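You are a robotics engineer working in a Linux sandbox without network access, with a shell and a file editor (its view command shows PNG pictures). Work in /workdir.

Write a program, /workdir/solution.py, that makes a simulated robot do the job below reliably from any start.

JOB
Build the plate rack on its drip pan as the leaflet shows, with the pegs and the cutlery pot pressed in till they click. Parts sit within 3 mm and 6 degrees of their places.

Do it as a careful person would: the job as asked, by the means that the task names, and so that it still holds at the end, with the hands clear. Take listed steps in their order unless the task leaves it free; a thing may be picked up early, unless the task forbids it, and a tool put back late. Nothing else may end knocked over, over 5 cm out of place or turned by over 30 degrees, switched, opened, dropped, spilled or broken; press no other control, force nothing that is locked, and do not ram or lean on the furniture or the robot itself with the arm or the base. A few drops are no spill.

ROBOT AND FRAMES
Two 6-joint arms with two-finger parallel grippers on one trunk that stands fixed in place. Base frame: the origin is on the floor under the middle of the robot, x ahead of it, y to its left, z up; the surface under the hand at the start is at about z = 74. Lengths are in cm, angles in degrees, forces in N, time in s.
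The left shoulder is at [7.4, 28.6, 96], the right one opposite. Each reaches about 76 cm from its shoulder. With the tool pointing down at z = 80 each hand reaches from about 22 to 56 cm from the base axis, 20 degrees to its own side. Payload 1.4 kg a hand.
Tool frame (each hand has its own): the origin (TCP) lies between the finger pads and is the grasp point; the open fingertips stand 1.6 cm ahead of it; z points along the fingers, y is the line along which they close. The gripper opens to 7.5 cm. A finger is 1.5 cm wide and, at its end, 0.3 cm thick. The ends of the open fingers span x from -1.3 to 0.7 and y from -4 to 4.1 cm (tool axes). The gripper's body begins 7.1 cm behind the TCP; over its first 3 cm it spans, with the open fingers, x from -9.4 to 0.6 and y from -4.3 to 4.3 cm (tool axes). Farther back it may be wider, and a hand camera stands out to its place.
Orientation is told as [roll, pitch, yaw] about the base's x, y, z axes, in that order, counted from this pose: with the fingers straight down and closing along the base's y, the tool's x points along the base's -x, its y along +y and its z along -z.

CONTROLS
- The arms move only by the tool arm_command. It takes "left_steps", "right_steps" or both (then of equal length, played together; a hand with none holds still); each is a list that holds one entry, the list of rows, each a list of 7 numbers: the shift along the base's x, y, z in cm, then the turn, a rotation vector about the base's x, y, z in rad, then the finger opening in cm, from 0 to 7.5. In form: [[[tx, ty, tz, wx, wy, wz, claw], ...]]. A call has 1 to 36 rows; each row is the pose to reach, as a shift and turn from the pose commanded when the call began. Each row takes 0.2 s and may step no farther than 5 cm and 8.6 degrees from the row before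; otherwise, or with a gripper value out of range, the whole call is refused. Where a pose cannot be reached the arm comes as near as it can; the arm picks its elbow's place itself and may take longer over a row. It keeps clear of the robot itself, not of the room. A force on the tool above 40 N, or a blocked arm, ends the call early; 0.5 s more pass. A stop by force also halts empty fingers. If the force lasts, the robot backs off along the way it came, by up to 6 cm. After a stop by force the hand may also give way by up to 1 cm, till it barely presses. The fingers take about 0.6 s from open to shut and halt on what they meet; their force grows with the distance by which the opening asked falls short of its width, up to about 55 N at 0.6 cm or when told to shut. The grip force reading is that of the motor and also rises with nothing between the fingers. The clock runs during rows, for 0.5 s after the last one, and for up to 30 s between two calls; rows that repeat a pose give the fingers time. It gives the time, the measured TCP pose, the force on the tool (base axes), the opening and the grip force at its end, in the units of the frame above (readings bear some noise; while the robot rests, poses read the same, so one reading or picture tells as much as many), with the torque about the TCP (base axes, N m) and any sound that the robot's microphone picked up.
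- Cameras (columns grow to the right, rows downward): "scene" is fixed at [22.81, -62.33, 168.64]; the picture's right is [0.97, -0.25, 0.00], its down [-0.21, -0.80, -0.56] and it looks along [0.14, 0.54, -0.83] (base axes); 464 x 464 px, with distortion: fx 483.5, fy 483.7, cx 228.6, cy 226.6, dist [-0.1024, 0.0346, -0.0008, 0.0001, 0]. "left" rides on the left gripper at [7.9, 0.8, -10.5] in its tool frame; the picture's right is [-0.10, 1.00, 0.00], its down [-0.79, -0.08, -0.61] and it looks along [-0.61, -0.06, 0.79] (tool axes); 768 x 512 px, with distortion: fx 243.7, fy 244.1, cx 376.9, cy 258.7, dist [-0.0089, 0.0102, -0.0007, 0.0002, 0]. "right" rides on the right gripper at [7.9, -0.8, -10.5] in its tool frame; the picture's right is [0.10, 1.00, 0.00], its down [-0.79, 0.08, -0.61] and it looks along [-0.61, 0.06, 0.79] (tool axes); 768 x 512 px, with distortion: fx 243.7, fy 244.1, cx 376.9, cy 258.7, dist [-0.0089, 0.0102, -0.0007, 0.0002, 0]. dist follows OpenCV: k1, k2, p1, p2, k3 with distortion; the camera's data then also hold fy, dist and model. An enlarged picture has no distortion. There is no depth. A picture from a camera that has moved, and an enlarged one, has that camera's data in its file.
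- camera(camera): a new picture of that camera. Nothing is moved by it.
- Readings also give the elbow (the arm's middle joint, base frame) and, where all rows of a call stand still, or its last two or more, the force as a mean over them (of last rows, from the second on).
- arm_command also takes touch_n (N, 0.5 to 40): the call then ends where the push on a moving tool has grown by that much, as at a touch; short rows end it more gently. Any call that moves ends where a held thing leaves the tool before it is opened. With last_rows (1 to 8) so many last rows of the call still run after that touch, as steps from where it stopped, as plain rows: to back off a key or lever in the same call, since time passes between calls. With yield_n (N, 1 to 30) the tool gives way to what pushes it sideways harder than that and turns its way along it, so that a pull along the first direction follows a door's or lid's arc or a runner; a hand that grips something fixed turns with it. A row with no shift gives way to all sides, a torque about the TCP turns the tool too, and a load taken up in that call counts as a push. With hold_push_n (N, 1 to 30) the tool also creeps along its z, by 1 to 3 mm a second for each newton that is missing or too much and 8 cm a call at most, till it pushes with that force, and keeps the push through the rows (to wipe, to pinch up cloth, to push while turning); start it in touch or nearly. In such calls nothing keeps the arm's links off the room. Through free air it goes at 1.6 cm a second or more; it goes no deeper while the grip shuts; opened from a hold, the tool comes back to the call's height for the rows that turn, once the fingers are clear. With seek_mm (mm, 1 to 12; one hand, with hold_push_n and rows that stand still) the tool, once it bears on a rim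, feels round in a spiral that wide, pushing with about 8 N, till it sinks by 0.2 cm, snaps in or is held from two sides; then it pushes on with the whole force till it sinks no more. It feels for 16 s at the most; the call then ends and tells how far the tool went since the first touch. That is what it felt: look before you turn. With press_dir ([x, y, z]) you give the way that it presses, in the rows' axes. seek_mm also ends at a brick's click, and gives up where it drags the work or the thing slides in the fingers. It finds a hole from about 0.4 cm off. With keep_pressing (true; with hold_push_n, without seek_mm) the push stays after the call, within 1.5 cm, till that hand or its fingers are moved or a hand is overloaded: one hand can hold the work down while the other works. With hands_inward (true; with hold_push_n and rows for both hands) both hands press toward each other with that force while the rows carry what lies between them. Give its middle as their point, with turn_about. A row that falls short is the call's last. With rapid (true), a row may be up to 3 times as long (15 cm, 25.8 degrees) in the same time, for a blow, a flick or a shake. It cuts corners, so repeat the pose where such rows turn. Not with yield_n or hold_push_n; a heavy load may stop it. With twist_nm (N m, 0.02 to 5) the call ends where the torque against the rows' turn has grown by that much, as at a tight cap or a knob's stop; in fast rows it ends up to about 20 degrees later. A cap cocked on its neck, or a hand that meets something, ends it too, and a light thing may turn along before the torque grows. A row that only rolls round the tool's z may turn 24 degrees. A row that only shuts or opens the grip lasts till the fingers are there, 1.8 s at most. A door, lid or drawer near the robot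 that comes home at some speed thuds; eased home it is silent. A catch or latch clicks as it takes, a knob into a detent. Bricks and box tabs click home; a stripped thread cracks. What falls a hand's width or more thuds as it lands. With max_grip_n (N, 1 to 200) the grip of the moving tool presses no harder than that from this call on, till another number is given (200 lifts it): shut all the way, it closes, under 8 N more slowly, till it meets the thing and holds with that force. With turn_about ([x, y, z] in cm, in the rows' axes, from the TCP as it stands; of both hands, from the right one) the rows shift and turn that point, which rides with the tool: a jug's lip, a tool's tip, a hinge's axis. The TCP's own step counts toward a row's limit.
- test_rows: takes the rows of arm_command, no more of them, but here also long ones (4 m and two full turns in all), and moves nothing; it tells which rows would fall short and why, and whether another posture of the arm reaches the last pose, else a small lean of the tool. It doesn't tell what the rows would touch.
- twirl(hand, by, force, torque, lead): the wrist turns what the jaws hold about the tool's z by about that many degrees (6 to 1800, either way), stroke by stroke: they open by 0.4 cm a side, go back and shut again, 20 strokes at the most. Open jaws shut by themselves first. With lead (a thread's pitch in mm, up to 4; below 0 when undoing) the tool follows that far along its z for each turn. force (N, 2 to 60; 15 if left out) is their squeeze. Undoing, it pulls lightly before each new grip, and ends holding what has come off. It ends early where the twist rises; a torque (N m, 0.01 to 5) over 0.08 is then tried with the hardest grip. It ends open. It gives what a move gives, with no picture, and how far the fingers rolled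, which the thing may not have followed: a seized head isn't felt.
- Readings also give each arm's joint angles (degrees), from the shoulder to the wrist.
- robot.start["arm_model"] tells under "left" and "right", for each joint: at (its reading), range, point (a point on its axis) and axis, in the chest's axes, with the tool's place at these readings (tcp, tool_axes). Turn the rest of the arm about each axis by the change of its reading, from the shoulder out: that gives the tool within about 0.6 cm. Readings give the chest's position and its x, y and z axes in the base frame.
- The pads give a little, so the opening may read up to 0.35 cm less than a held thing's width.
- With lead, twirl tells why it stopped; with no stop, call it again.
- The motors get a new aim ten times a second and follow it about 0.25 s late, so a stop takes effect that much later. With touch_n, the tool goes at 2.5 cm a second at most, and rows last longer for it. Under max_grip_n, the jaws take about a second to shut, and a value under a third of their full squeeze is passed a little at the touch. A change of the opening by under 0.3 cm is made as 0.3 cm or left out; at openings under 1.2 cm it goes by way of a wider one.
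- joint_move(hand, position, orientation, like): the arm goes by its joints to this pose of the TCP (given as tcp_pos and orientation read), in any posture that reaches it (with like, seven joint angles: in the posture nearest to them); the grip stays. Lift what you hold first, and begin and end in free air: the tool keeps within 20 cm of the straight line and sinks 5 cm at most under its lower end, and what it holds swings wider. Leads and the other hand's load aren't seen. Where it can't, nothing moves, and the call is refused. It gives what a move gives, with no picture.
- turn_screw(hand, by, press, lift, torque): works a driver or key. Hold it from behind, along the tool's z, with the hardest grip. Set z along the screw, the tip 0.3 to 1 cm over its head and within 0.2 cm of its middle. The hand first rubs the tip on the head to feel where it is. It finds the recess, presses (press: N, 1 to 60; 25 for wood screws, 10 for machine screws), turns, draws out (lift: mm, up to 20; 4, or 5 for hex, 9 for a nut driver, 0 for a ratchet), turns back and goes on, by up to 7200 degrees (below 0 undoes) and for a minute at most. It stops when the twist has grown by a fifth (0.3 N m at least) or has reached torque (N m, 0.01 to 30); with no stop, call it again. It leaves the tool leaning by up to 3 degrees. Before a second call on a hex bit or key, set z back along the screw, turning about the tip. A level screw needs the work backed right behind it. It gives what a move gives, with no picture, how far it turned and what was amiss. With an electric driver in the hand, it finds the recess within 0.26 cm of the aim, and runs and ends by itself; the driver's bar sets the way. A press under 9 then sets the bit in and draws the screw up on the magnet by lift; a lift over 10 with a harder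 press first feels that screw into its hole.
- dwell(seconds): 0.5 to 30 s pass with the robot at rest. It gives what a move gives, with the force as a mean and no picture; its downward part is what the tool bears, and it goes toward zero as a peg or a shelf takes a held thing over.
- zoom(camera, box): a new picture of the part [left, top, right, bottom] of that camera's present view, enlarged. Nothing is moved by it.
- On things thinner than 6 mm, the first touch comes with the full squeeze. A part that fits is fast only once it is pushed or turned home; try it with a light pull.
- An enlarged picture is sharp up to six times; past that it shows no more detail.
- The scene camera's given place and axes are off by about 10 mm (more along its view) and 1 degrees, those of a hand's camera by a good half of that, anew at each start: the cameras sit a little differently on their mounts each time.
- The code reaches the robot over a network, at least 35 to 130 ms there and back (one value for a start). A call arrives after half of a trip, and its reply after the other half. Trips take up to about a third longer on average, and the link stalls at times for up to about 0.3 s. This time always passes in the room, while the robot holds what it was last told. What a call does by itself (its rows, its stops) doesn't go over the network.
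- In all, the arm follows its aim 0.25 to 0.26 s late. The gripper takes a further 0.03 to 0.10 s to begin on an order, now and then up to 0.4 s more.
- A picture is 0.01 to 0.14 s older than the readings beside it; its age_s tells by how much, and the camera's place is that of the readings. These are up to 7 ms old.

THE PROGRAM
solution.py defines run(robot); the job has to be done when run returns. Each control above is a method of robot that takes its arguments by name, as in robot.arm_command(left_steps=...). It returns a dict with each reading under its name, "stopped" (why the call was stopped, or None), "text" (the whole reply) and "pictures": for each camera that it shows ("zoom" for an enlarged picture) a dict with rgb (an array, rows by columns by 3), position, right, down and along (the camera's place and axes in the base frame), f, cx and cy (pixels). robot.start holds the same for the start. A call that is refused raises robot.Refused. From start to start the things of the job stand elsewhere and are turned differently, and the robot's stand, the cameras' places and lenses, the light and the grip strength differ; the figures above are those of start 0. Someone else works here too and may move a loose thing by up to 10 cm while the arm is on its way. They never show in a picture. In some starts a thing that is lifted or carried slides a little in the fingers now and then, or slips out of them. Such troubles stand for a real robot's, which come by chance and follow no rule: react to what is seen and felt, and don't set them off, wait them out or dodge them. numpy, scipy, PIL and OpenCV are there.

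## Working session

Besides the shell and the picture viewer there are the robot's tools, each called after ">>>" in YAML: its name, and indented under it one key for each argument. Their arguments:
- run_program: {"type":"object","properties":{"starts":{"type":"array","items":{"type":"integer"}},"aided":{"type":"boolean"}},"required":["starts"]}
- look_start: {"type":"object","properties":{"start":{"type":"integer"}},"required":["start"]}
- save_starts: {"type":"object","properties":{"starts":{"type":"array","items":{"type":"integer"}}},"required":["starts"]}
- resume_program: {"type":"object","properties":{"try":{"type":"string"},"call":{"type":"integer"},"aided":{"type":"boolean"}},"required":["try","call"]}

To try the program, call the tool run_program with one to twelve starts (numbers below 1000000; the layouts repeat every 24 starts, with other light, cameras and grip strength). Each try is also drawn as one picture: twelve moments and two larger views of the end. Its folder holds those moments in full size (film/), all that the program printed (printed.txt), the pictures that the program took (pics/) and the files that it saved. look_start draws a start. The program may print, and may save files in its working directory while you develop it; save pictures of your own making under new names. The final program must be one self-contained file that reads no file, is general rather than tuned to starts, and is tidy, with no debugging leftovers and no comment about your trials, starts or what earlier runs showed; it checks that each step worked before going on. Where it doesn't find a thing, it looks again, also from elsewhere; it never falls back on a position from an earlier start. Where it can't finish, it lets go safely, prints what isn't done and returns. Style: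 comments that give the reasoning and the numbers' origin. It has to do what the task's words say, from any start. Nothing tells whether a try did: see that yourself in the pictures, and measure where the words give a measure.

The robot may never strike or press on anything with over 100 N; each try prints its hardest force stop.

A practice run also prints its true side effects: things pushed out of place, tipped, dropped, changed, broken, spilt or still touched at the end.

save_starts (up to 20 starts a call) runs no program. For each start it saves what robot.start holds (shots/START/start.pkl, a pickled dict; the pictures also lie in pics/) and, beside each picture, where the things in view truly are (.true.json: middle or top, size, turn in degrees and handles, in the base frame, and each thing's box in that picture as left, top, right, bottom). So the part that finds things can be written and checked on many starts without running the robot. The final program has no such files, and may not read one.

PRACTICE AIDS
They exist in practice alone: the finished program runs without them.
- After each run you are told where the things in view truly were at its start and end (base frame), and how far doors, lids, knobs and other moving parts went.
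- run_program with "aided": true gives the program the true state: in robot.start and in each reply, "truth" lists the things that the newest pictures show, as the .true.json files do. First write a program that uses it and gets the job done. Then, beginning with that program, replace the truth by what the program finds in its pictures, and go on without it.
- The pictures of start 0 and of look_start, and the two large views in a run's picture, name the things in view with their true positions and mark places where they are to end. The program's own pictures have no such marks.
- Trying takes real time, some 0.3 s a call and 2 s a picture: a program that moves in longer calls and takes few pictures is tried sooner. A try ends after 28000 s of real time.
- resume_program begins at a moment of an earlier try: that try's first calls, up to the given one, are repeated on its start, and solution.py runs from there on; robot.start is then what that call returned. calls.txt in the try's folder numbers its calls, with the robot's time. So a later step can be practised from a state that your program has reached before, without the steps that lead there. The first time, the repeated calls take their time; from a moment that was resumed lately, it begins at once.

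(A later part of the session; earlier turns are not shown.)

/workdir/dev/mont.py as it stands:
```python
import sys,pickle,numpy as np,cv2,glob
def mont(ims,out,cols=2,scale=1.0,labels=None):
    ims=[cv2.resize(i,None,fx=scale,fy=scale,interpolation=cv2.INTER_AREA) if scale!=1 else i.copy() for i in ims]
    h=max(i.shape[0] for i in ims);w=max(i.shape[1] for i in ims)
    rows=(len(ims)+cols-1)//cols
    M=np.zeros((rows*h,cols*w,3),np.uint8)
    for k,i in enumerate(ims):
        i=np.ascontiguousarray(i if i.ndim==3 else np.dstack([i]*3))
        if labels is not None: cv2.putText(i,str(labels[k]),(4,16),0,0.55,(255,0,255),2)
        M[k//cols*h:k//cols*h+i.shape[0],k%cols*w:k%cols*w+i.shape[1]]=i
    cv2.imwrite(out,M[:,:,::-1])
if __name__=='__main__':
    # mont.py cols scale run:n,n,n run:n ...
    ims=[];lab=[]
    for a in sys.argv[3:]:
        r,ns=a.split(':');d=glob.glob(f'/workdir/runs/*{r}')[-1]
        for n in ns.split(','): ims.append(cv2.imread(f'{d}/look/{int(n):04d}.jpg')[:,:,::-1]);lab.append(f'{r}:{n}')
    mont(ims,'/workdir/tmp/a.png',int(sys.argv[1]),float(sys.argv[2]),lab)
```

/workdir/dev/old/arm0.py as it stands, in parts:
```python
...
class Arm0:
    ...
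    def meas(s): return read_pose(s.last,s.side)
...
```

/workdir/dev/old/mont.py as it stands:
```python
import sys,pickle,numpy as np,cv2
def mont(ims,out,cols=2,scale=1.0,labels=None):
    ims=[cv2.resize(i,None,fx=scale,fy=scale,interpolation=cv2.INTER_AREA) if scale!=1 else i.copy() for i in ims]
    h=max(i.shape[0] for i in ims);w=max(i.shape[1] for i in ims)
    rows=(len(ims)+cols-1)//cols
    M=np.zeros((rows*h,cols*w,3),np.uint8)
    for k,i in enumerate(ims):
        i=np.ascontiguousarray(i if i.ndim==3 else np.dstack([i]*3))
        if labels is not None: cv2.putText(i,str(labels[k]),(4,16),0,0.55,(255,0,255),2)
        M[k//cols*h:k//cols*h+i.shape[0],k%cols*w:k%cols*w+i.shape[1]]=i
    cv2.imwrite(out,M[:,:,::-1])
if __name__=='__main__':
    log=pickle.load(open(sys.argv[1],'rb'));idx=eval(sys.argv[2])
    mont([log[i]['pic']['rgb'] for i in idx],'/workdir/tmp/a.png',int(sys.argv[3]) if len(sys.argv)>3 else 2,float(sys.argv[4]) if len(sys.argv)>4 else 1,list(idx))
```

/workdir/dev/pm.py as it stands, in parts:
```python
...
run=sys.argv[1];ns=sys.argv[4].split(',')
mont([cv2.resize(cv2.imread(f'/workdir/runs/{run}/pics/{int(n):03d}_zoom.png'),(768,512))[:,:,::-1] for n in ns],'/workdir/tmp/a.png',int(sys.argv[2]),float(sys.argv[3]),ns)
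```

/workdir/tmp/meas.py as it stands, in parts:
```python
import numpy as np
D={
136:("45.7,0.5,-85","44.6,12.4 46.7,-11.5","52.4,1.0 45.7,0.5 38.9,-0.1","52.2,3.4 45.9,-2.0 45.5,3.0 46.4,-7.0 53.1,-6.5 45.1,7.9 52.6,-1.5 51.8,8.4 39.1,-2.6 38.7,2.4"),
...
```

View /workdir/tmp/l1.png

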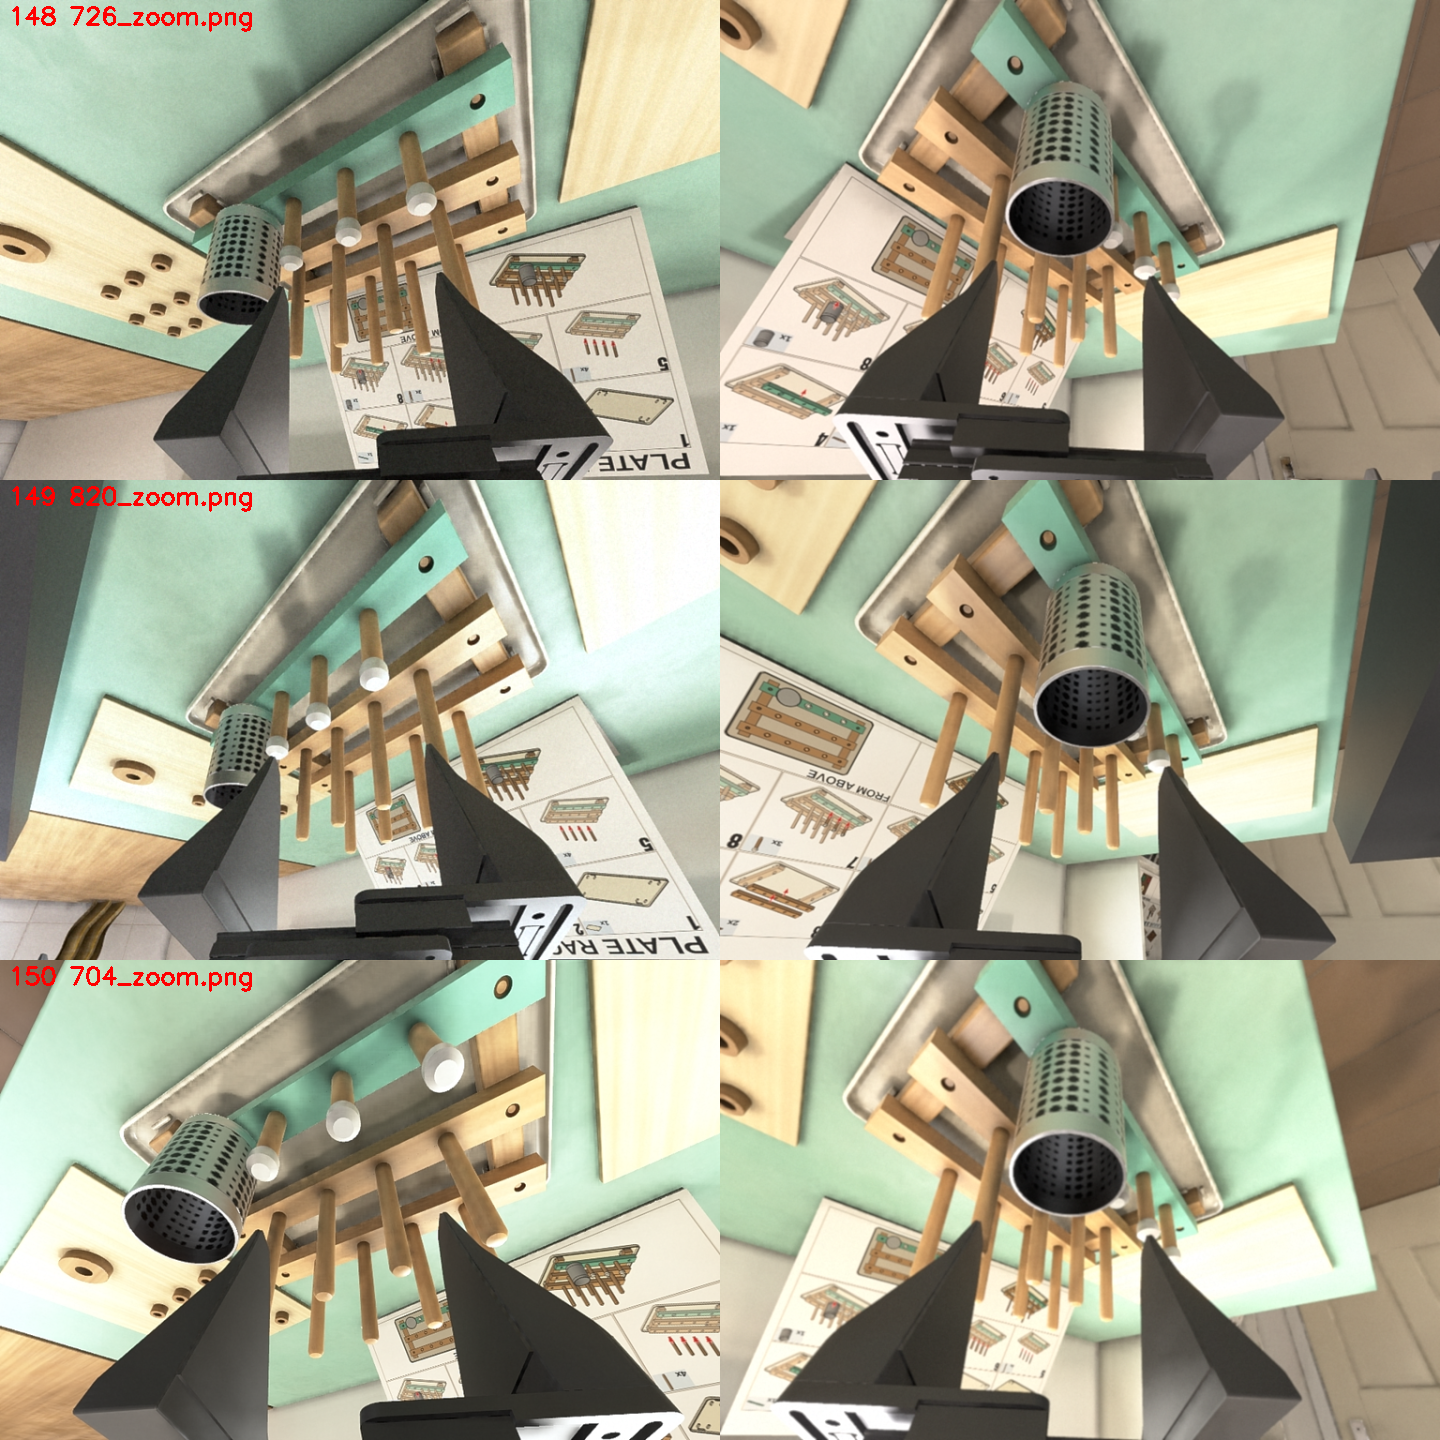

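View /workdir/runs/034_start149/film.png

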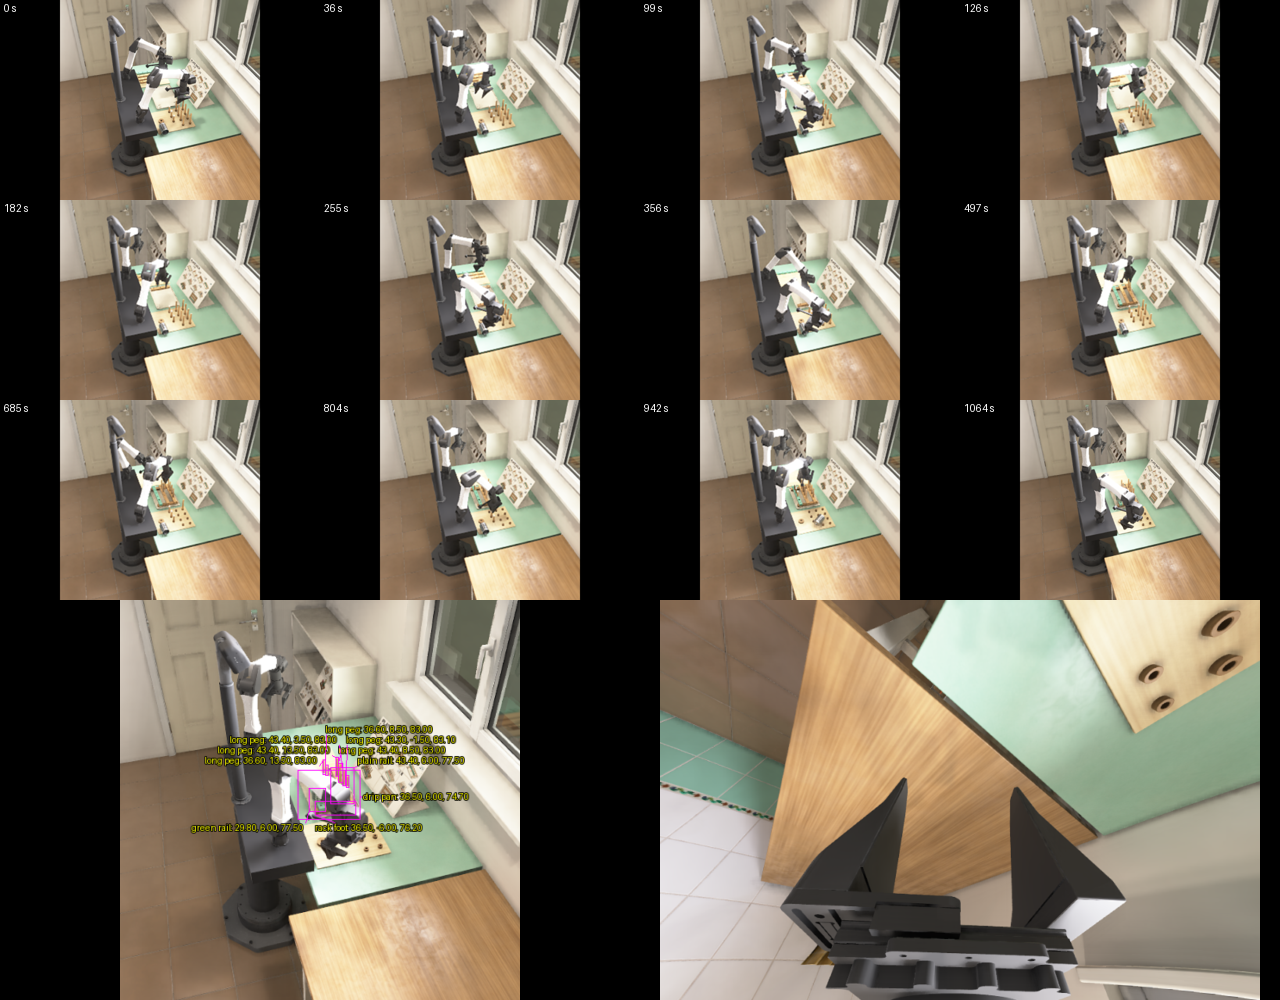

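View /workdir/tmp/l2.png

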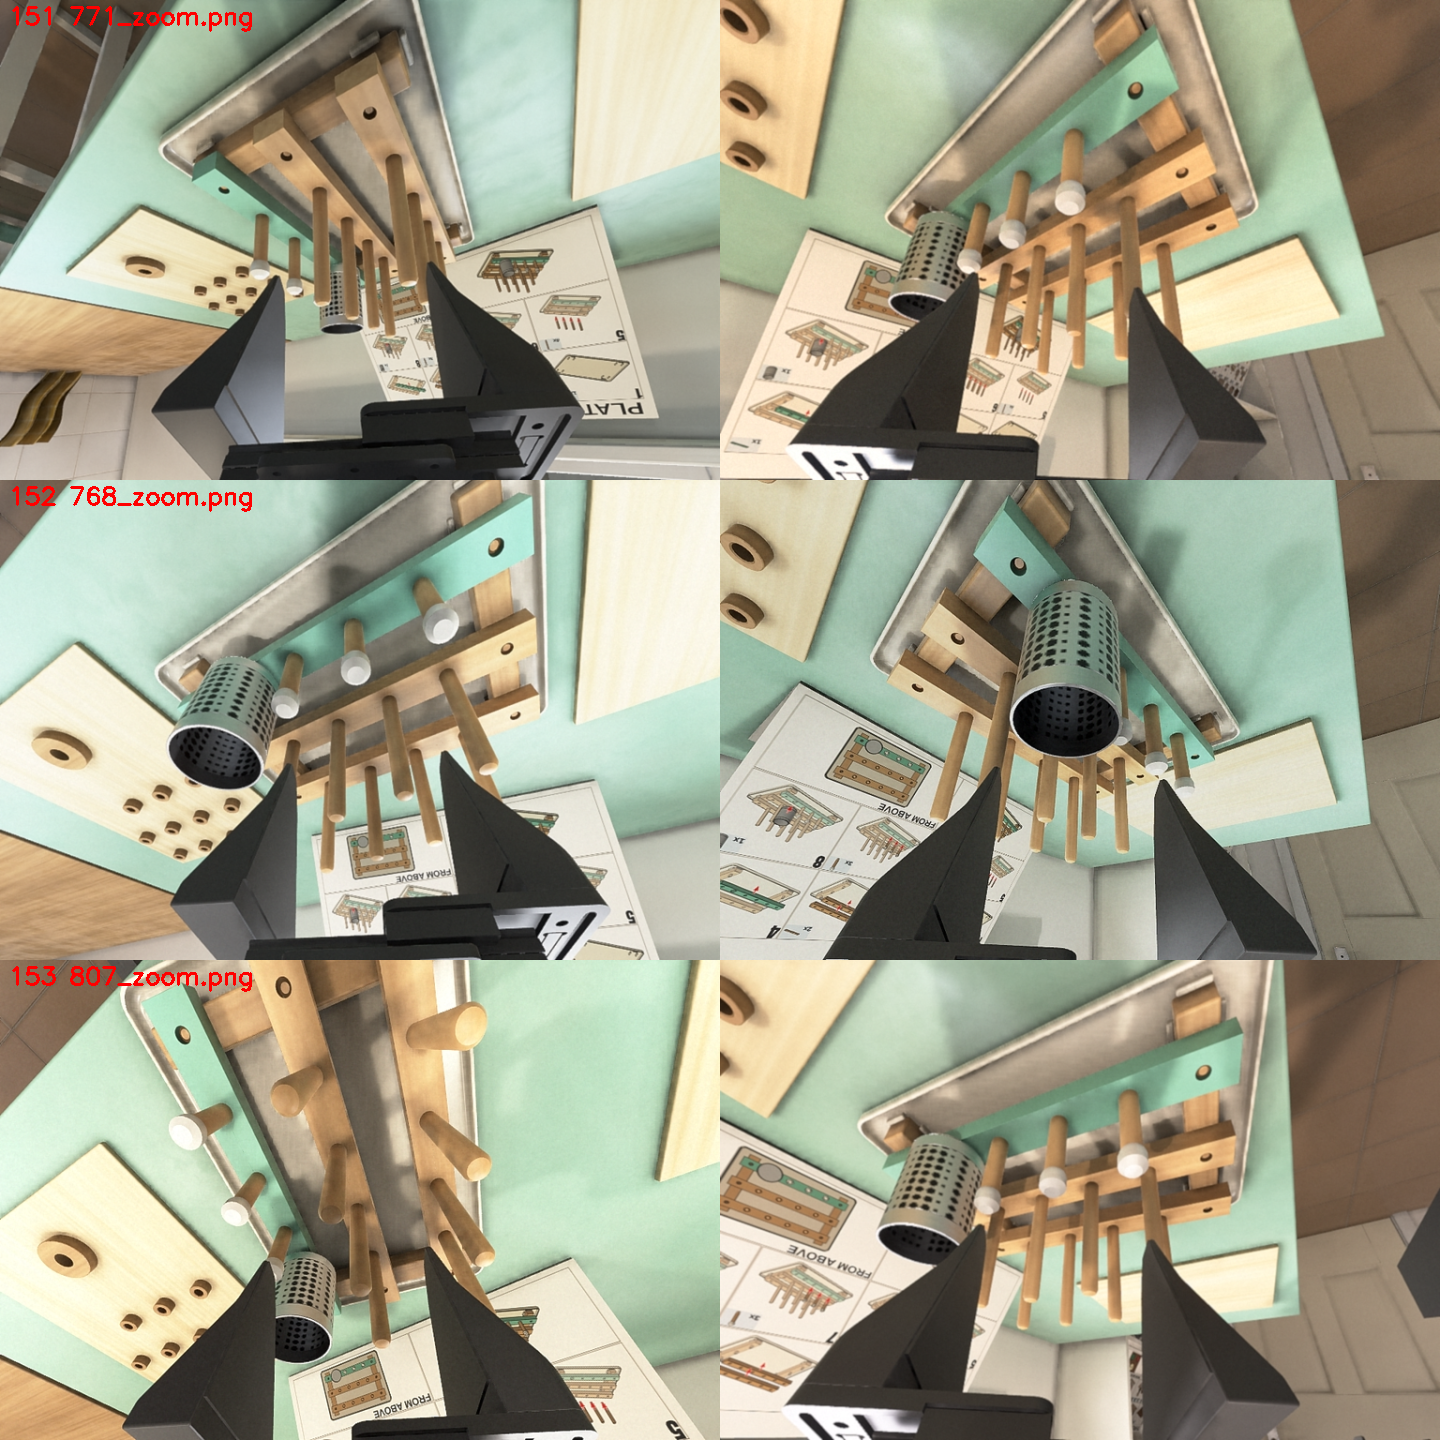

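View /workdir/tmp/l3.png

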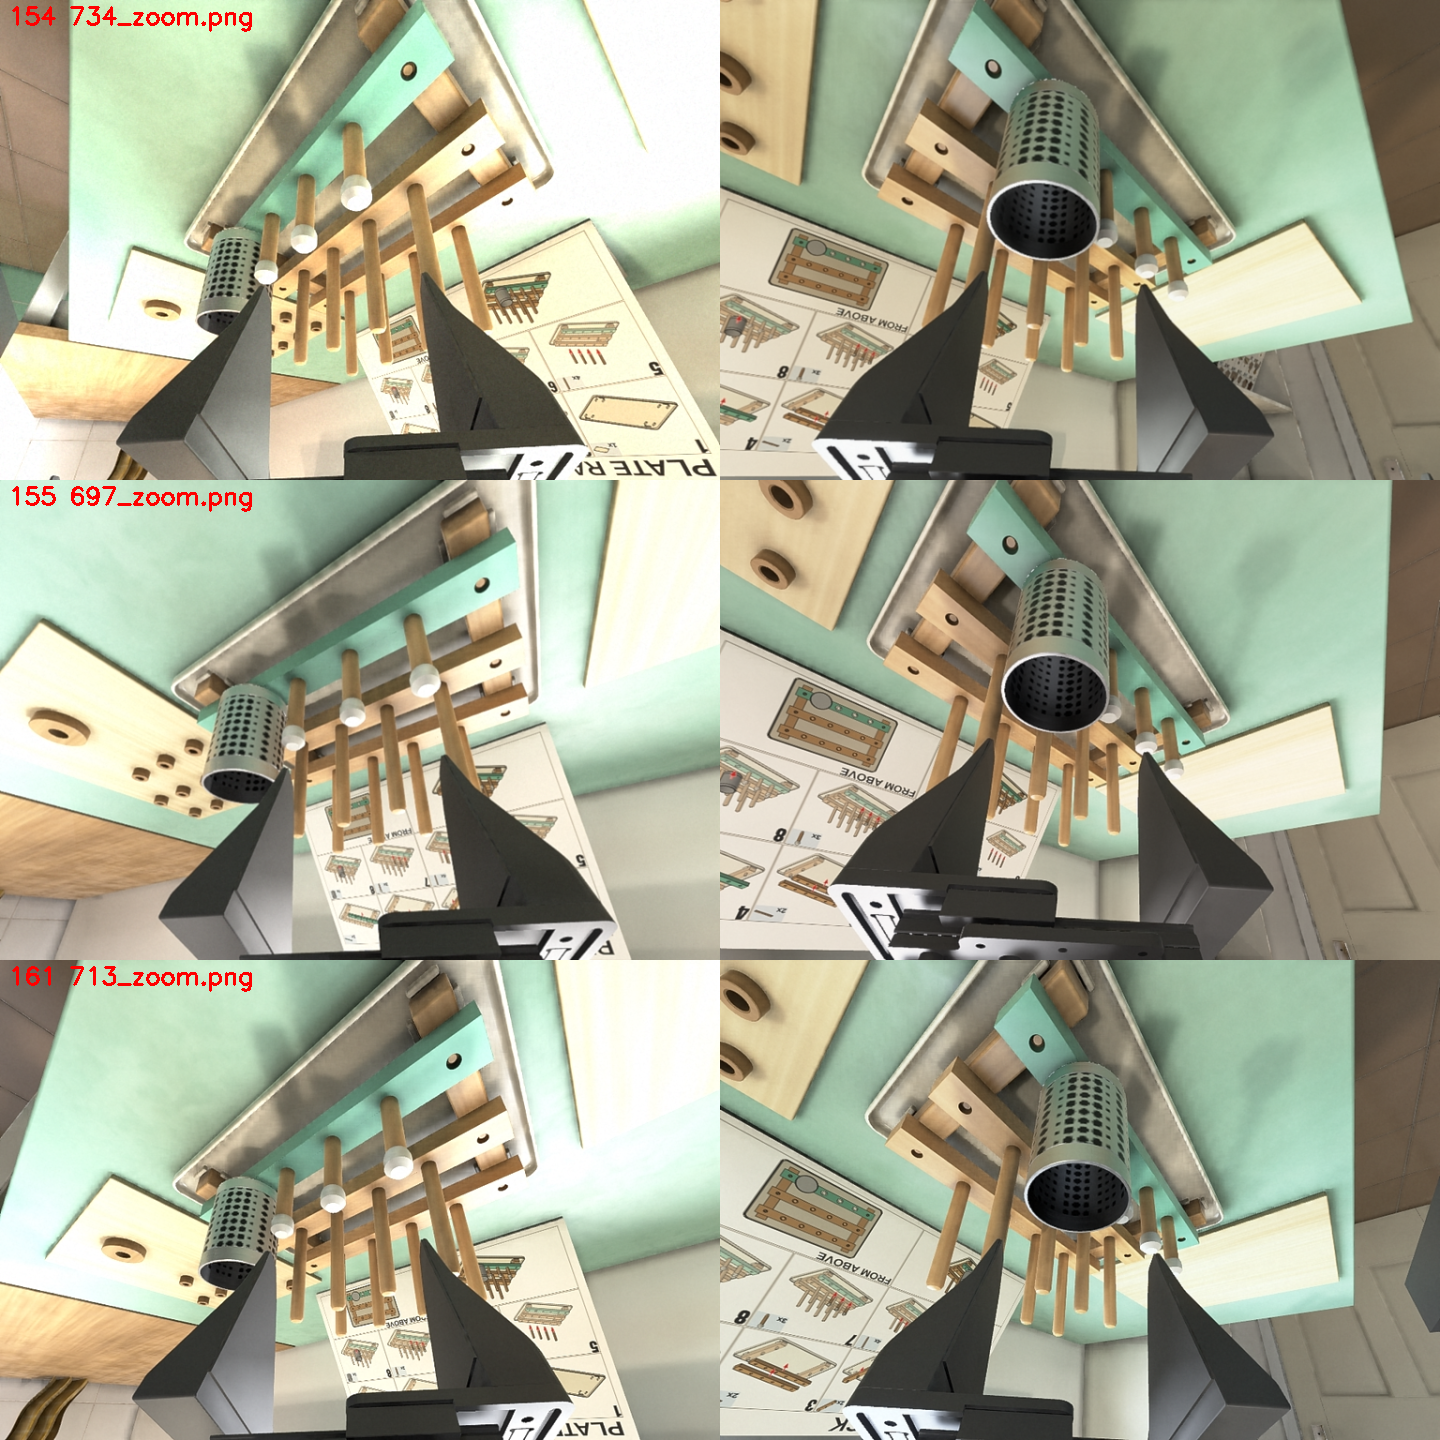

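View /workdir/tmp/l4.png

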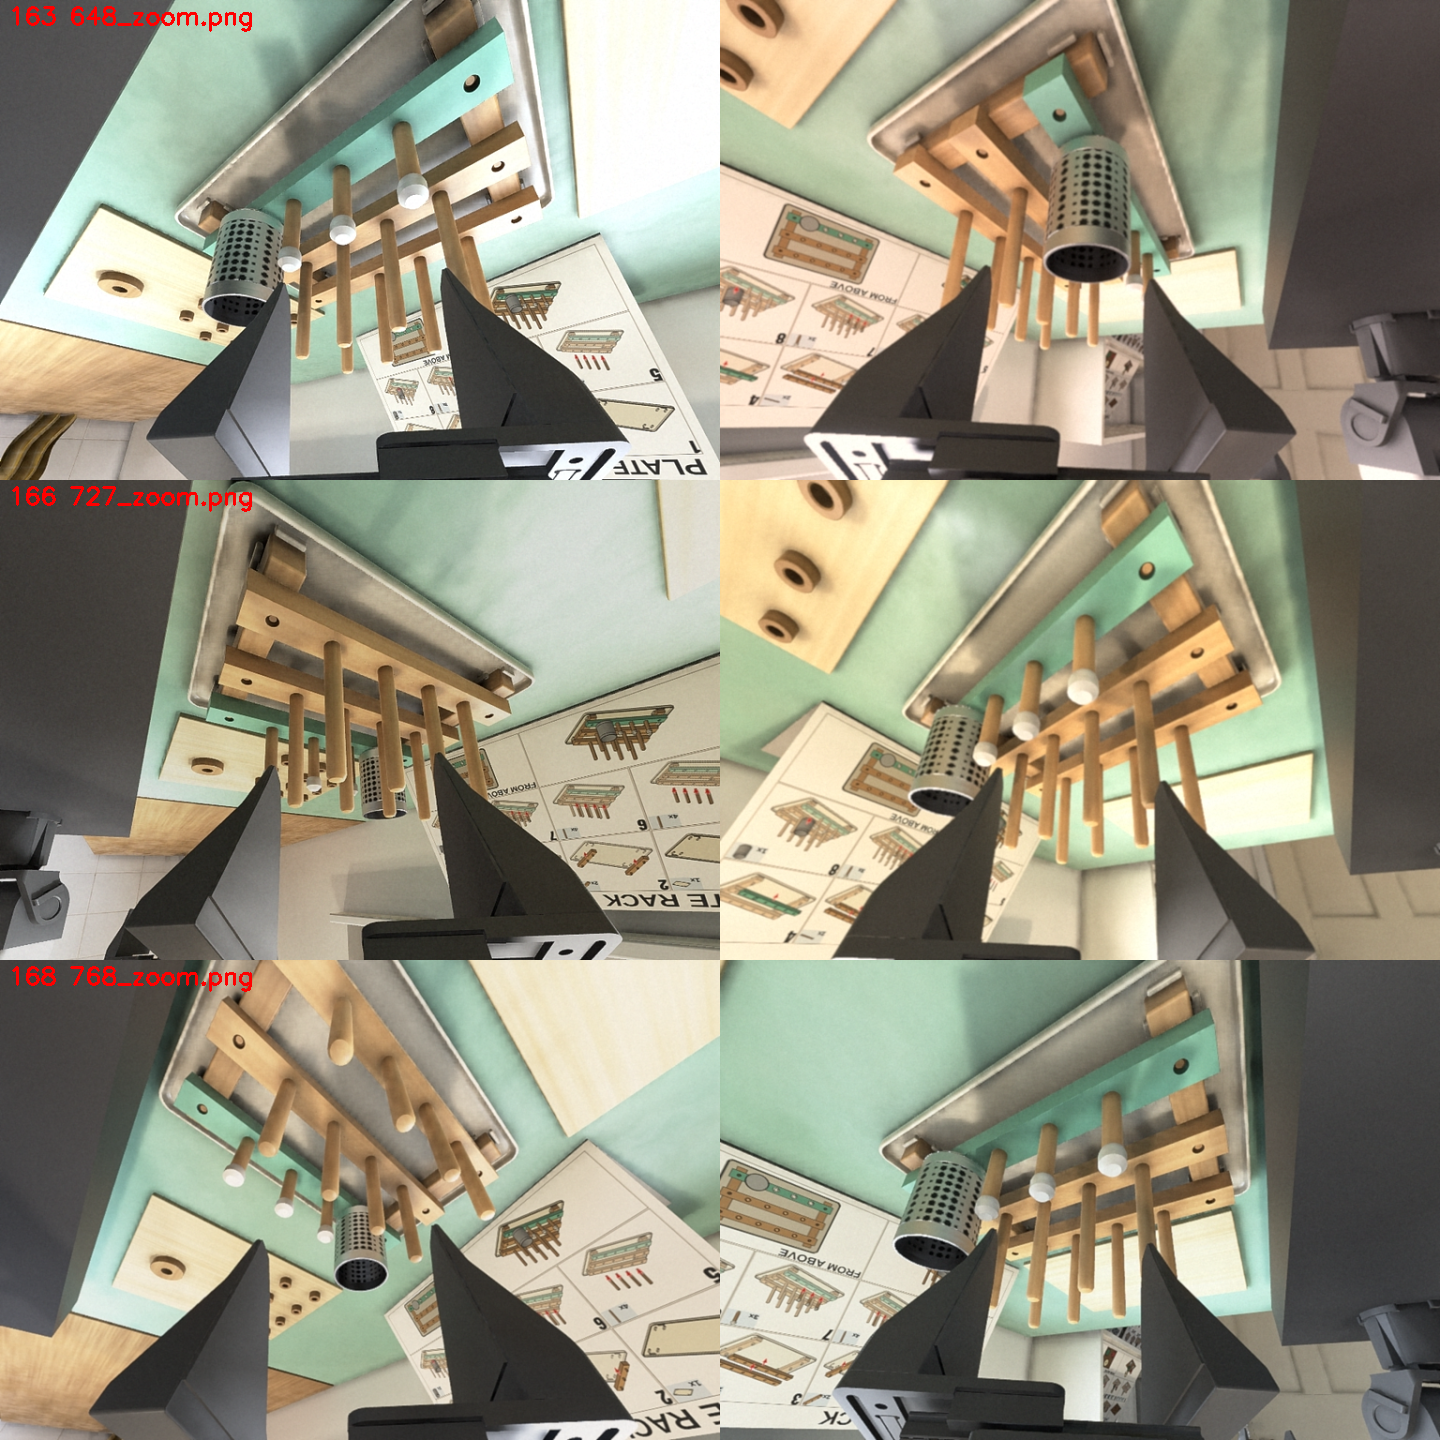

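```bash
cd /workdir && ls runs/034_start148/pics | grep png | sed 's/_zoom.png//' | tr '\n' ' ' | cut -c1-520; echo; awk '{d=$2-p; if(d>5) print $1, $2, $4, "gap", d; p=$2}' runs/034_start148/calls.txt | head -6; python - <<'E'
import re
s=open('/workdir/tmp/meas.py').read()
D='''D={
148:("44.7,15.5,-85","43.8,27.5 45.8,3.5","51.5,16.1 44.8,15.5 38.1,14.9","51.3,18.6 44.1,22.9 44.6,18.0 52.2,8.6 50.9,23.6 51.7,13.6 45.4,8.0 45.0,13.0 37.4,22.4 37.8,17.4"),
149:("36.5,6.0,-90","36.5,-6.0 36.6,18.0","36.6,6.0 43.4,6.0 29.8,6.0","36.5,-1.5 36.5,3.5 43.4,8.5 36.6,13.5 43.4,13.5 43.3,-1.5 43.4,3.5 36.6,8.5 29.8,13.5 29.8,8.5"),
150:("49.1,6.5,-98","51.0,18.4 47.5,-5.3","56.0,5.6 49.2,6.5 42.5,7.5","48.1,-0.9 49.6,9.0 50.3,13.9 48.9,4.1 56.4,8.1 55.7,3.1 57.1,13.0 54.9,-1.8 42.1,5.0 42.9,10.0"),
151:("49.8,4.6,-7","61.7,3.0 37.9,6.1","49.8,4.5 50.7,11.3 49.1,-2.2","42.4,5.5 52.3,4.2 57.3,3.6 47.3,4.8 53.2,11.0 48.2,11.7 58.1,10.4 43.2,12.3 41.6,-1.3 46.6,-1.9"),
152:("50.5,11.5,-90","50.5,23.4 50.4,-0.6","57.2,11.4 50.4,11.4 43.7,11.5","50.4,3.9 50.4,8.9 50.4,13.9 57.2,13.9 57.2,18.9 57.2,3.9 50.4,18.9 57.2,8.9 43.7,18.9 43.7,8.9"),
153:("42.7,13.4,-12","31.0,16.0 54.4,10.8","44.1,20.1 42.7,13.3 41.3,6.7","35.4,15.0 36.8,21.6 46.6,19.5 50.0,11.7 51.4,18.4 41.7,20.6 45.1,12.8 40.3,13.9 43.8,6.2 38.9,7.2"),
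154:("41.2,-4.3,-93","40.5,-16.4 41.8,7.6","41.1,-4.4 47.9,-4.8 34.3,-4.0","41.5,3.1 40.7,-11.9 41.2,-1.9 40.9,-6.9 48.3,2.7 48.1,-2.3 47.5,-12.3 47.8,-7.3 34.1,-6.5 34.7,3.5"),
155:("48.7,10.0,-90","48.7,21.9 48.7,-2.1","55.4,9.9 48.7,9.9 41.9,9.9","48.6,12.4 55.4,12.4 48.6,17.4 55.5,7.4 55.4,17.4 48.7,7.4 48.7,2.4 55.5,2.4 41.9,17.4 41.9,7.3"),
161:("41.8,6.1,-93","41.3,-5.8 42.4,18.2","48.7,5.9 41.9,6.2 35.1,6.5","41.5,-1.3 42.3,13.7 49.0,13.4 41.8,3.7 42.0,8.7 48.6,3.4 48.8,8.4 48.3,-1.6 35.5,14.0 35.0,4.0"),
163:("34.7,12.4,-91","34.9,24.4 34.6,0.4","41.6,12.4 34.7,12.4 28.0,12.5","34.8,19.9 34.6,4.9 34.7,9.8 41.6,14.9 41.6,19.9 34.7,14.9 41.5,4.9 41.5,9.9 28.1,20.0 28.0,10.0"),
166:("34.2,-1.6,-176","46.2,-0.8 22.3,-2.5","33.7,5.2 34.3,-1.6 34.7,-8.4","26.3,4.7 36.8,-1.5 31.8,-1.8 26.8,-2.2 41.2,5.7 36.2,5.4 31.3,5.0 41.7,-1.1 32.2,-8.6 27.2,-8.9"),
168:("32.4,5.2,178","44.5,4.8 20.5,5.5","32.7,12.0 32.5,5.1 32.3,-1.6","35.0,5.1 35.2,11.9 30.0,5.2 25.0,5.3 40.2,11.7 30.2,12.0 25.2,12.2 40.0,5.0 24.8,-1.4 29.8,-1.5"),
}
'''
exec('import numpy as np\n'+D+s[s.index('P=['):])
E
```

```text
000_left.png 000_right.png 000_scene.png 003 006 008 010 013 015 018 020 022 025 027 030 032 034 037 039 042 044 046 049 052 054 057 060 062 064 066 069 072 074 077 079 083 088 090 093 100 104 108 124 126 129 132 134 136 138 140 145 149 152 154 158 161 163 170 175 177 180 184 186 189 191 197 202 204 206 210 213 215 217 224 229 231 234 237 239 241 244 245 247 248 250 251 253 254 256 257 265 267 272 274 277 279 280 282 283 285 286 288 289 291 292 294 295 297 298 300 301 304 305 308 309 311 312 314 315 323 325 329 331

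42 81.0 arm_command gap 32.4
153 204.1 arm_command gap 5.3
161 215.8 arm_command gap 5.2
202 270.4 arm_command gap 8.8
211 285.4 arm_command gap 6.3
232 313.4 arm_command gap 11.1
148 [0.15 0.17 0.13]
149 [0.1 0.1 0.1]
150 [0.23 0.17 0.23]
151 [0.14 0.14 0.12]
152 [0.14 0.14 0.14]
153 [0.11 0.1  0.15]
154 [0.14 0.17 0.2 ]
155 [0.1  0.14 0.2 ]
161 [0.15 0.19 0.21]
163 [0.11 0.16 0.18]
166 [0.09 0.1  0.13]
168 [0.15 0.14 0.19]
```

```bash
cd /workdir && cmp solution.py tmp/solution_030.py && echo same && wc -l solution.py && python -c "import ast;ast.parse(open('solution.py').read());print('parses')" && grep -nE "open\(|pickle|truth|imwrite|\.save\(|np\.load" solution.py; ls runs | tail -14; echo; cat runs/034_start148/printed.txt | head -60; echo; cat dev/pm.py
```

```text
same
2415 solution.py
parses
1602:    still unknown, and an edge that was mistaken then would otherwise hold the filter off the truth."""
1976:        off the truth, so each fixture in turn is tried as the first, and what agrees best with the views is kept."""
029_start146
029_start147
034_start148
034_start149
034_start150
034_start151
034_start152
034_start153
034_start154
034_start155
034_start161
034_start163
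034_start166
034_start168

right foot: the left arm stopped: stopped in row 4 (left hand): the held thing left the tool; the commanded pose is now the measured one
right foot: the left hand has met something
The rack is built.

import sys,cv2
from mont import mont
run=sys.argv[1];ns=sys.argv[4].split(',')
mont([cv2.resize(cv2.imread(f'/workdir/runs/{run}/pics/{int(n):03d}_zoom.png'),(768,512))[:,:,::-1] for n in ns],'/workdir/tmp/a.png',int(sys.argv[2]),float(sys.argv[3]),ns)
```

```bash
cd /workdir && for d in runs/034_start*; do echo "== $d"; cat $d/printed.txt; done | cut -c1-200 | head -150; sed -n 75,150p runs/034_start148/calls.txt | cut -c1-220
```

```text
== runs/034_start148
right foot: the left arm stopped: stopped in row 4 (left hand): the held thing left the tool; the commanded pose is now the measured one
right foot: the left hand has met something
The rack is built.
== runs/034_start149
left foot: the left arm stopped: stopped in row 4 (left hand): the held thing left the tool; the commanded pose is now the measured one
back rail: the left arm stopped: stopped in row 4 (left hand): the held thing left the tool; the commanded pose is now the measured one
pot in hole 4 of the front rail: the right arm stopped: stopped in row 9 (right hand): the held thing left the tool; the commanded pose is now the measured one
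Fitted, but not seen to be home: long peg in hole 3 of the back rail
== runs/034_start150
The rack is built.
== runs/034_start151
The rack is built.
== runs/034_start152
back rail: the plain rail did not show where expected
The rack is built.
== runs/034_start153
long peg in hole 4 of the middle rail: the long peg did not show where expected
The rack is built.
== runs/034_start154
The rack is built.
== runs/034_start155
The rack is built.
== runs/034_start161
back rail: the plain rail did not show where expected
The rack is built.
== runs/034_start163
The rack is built.
== runs/034_start166
The rack is built.
== runs/034_start168
left foot: the right arm stopped: stopped in row 6 (right hand): the held thing left the tool; the commanded pose is now the measured one
long peg in hole 4 of the middle rail: the left arm fell short
The rack is built.
75 109.9 s zoom
76 112.6 s arm_command
77 112.6 s zoom
78 114.6 s arm_command
79 114.7 s zoom
80 116.0 s arm_command
81 117.0 s arm_command
82 118.5 s arm_command
83 119.9 s arm_command
84 121.0 s arm_command
85 121.1 s zoom
86 122.9 s arm_command
87 124.4 s arm_command
88 125.5 s arm_command
89 125.6 s zoom
90 127.3 s arm_command
91 128.5 s arm_command
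92 128.6 s zoom
93 129.9 s arm_command
94 131.1 s arm_command
95 132.2 s arm_command
96 133.4 s arm_command
97 134.6 s arm_command
98 135.7 s arm_command
99 137.0 s arm_command
100 138.2 s arm_command
101 139.3 s arm_command
102 140.5 s arm_command
103 141.6 s arm_command
104 143.4 s arm_command
105 145.3 s arm_command
106 145.4 s zoom
107 147.4 s arm_command
108 147.5 s zoom
109 149.2 s arm_command
110 150.5 s arm_command
111 150.6 s zoom
112 155.1 s arm_command
113 155.1 s zoom
114 157.1 s arm_command
115 157.2 s zoom
116 158.6 s arm_command
117 158.6 s zoom
118 160.0 s arm_command
119 160.0 s zoom
120 161.5 s arm_command
121 161.5 s zoom
122 163.1 s arm_command
123 164.3 s arm_command
124 165.4 s arm_command
125 165.5 s zoom
126 166.9 s arm_command
127 167.8 s arm_command
128 169.6 s arm_command
129 169.7 s zoom
130 173.9 s arm_command
131 173.9 s zoom
132 175.9 s arm_command
133 176.0 s zoom
134 177.4 s arm_command
135 178.8 s arm_command
136 180.2 s arm_command
137 180.3 s zoom
138 184.7 s arm_command
139 184.7 s zoom
140 186.8 s arm_command
141 186.8 s zoom
142 188.5 s arm_command
143 189.7 s arm_command
144 190.9 s arm_command
145 192.0 s arm_command
146 193.2 s arm_command
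147 194.3 s arm_command
148 194.4 s zoom
149 195.9 s arm_command
150 196.9 s arm_command
```

```bash
cd /workdir && grep -n "has met something" -B22 -A8 solution.py | head -90; ls runs/034_start148/pics | grep png | sed -n 25,60p
```

```text
1008-            self.send([gap(tool, start) for tool in poses[first:first + 36]], free=first + 36 >= len(poses))
1009-            start = poses[first:first + 36][-1]
1010-
1011-    def line(self, tool, pace=2.0):
1012-        """Move the tool straight toward a true pose, as far as the joints allow. Tells whether they allow all of it."""
1013-        step = gap(tool, self.tool)
1014-        leg = self.joints_for(np.array([nudged(self.tool, step * part) for part in np.linspace(0, 1, 12)]))
1015-        slack = self.linkage.slack(leg)
1016-        count = np.cumprod(slack >= min(0.5, slack[0])).sum()
1017-        if count > 1:
1018-            self.follow([leg[:count]], pace)
1019-        return count == len(leg)
1020-
1021-    def steer(self, tool, free=True):
1022-        """A short, slow step to a true pose, and a rest. The first joint's motor takes up its play where the
1023-        link has to turn, and else waits in the middle of it. The aim allows for the springs' giving way to the load."""
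1024-        q = self.joints_for(tool)
1025-        q[0] += self.errors[WOBBLE][0] + np.clip(3 * (q[0] - self.q[0]), -PLAY, PLAY)
1026-        step = gap(self.linkage.chain(q - self.load / STIFFNESS)[0], self.aim)
1027-        count = min(35, 2 + int(max(norm(step[:3]) / 0.5, norm(step[3:]) / 0.05)))
1028-        self.send([step * part for part in [*np.linspace(0, 1, count + 1)[1:], 1]], free=free)
1029-        if free and norm(self.force) > BLOCKED:
1030:            raise Failed(f"the {self.side} hand has met something")
1031-
1032-    def settle(self, tool, within):
1033-        """Bring the tool's point to within so many cm of its place, or as near as two steps get."""
1034-        for _ in range(2):
1035-            if norm(gap(tool, self.tool)[:3]) > within:
1036-                self.steer(tool)
1037-
1038-    def push(self, tool, force, through):
054_zoom.png
057_zoom.png
060_zoom.png
062_zoom.png
064_zoom.png
066_zoom.png
069_zoom.png
072_zoom.png
074_zoom.png
077_zoom.png
079_zoom.png
083_zoom.png
088_zoom.png
090_zoom.png
093_zoom.png
100_zoom.png
104_zoom.png
108_zoom.png
124_zoom.png
126_zoom.png
129_zoom.png
132_zoom.png
134_zoom.png
136_zoom.png
138_zoom.png
140_zoom.png
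145_zoom.png
149_zoom.png
152_zoom.png
154_zoom.png
158_zoom.png
161_zoom.png
163_zoom.png
170_zoom.png
175_zoom.png
177_zoom.png
```

```bash
cd /workdir/dev && python pm.py 034_start148 3 0.65 85,89,92,106,108,111,113,115,117,119,121,125 && echo ok
```

```text
[ WARN:0@0.014] global loadsave.cpp:275 findDecoder imread_('/workdir/runs/034_start148/pics/085_zoom.png'): can't open/read file: check file path/integrity
Traceback (most recent call last):
  File "/workdir/dev/pm.py", line 4, in <module>
    mont([cv2.resize(cv2.imread(f'/workdir/runs/{run}/pics/{int(n):03d}_zoom.png'),(768,512))[:,:,::-1] for n in ns],'/workdir/tmp/a.png',int(sys.argv[2]),float(sys.argv[3]),ns)
          ~~~~~~~~~~^^^^^^^^^^^^^^^^^^^^^^^^^^^^^^^^^^^^^^^^^^^^^^^^^^^^^^^^^^^^^^^^^^^^^^^^^
cv2.error: OpenCV(4.12.0) /io/opencv/modules/imgproc/src/resize.cpp:4208: error: (-215:Assertion failed) !ssize.empty() in function 'resize'
```

```bash
cd /workdir/dev && python pm.py 034_start148 3 0.65 79,83,88,90,93,100,104,108,124,126,129,132 && echo ok
```

```text
ok
```

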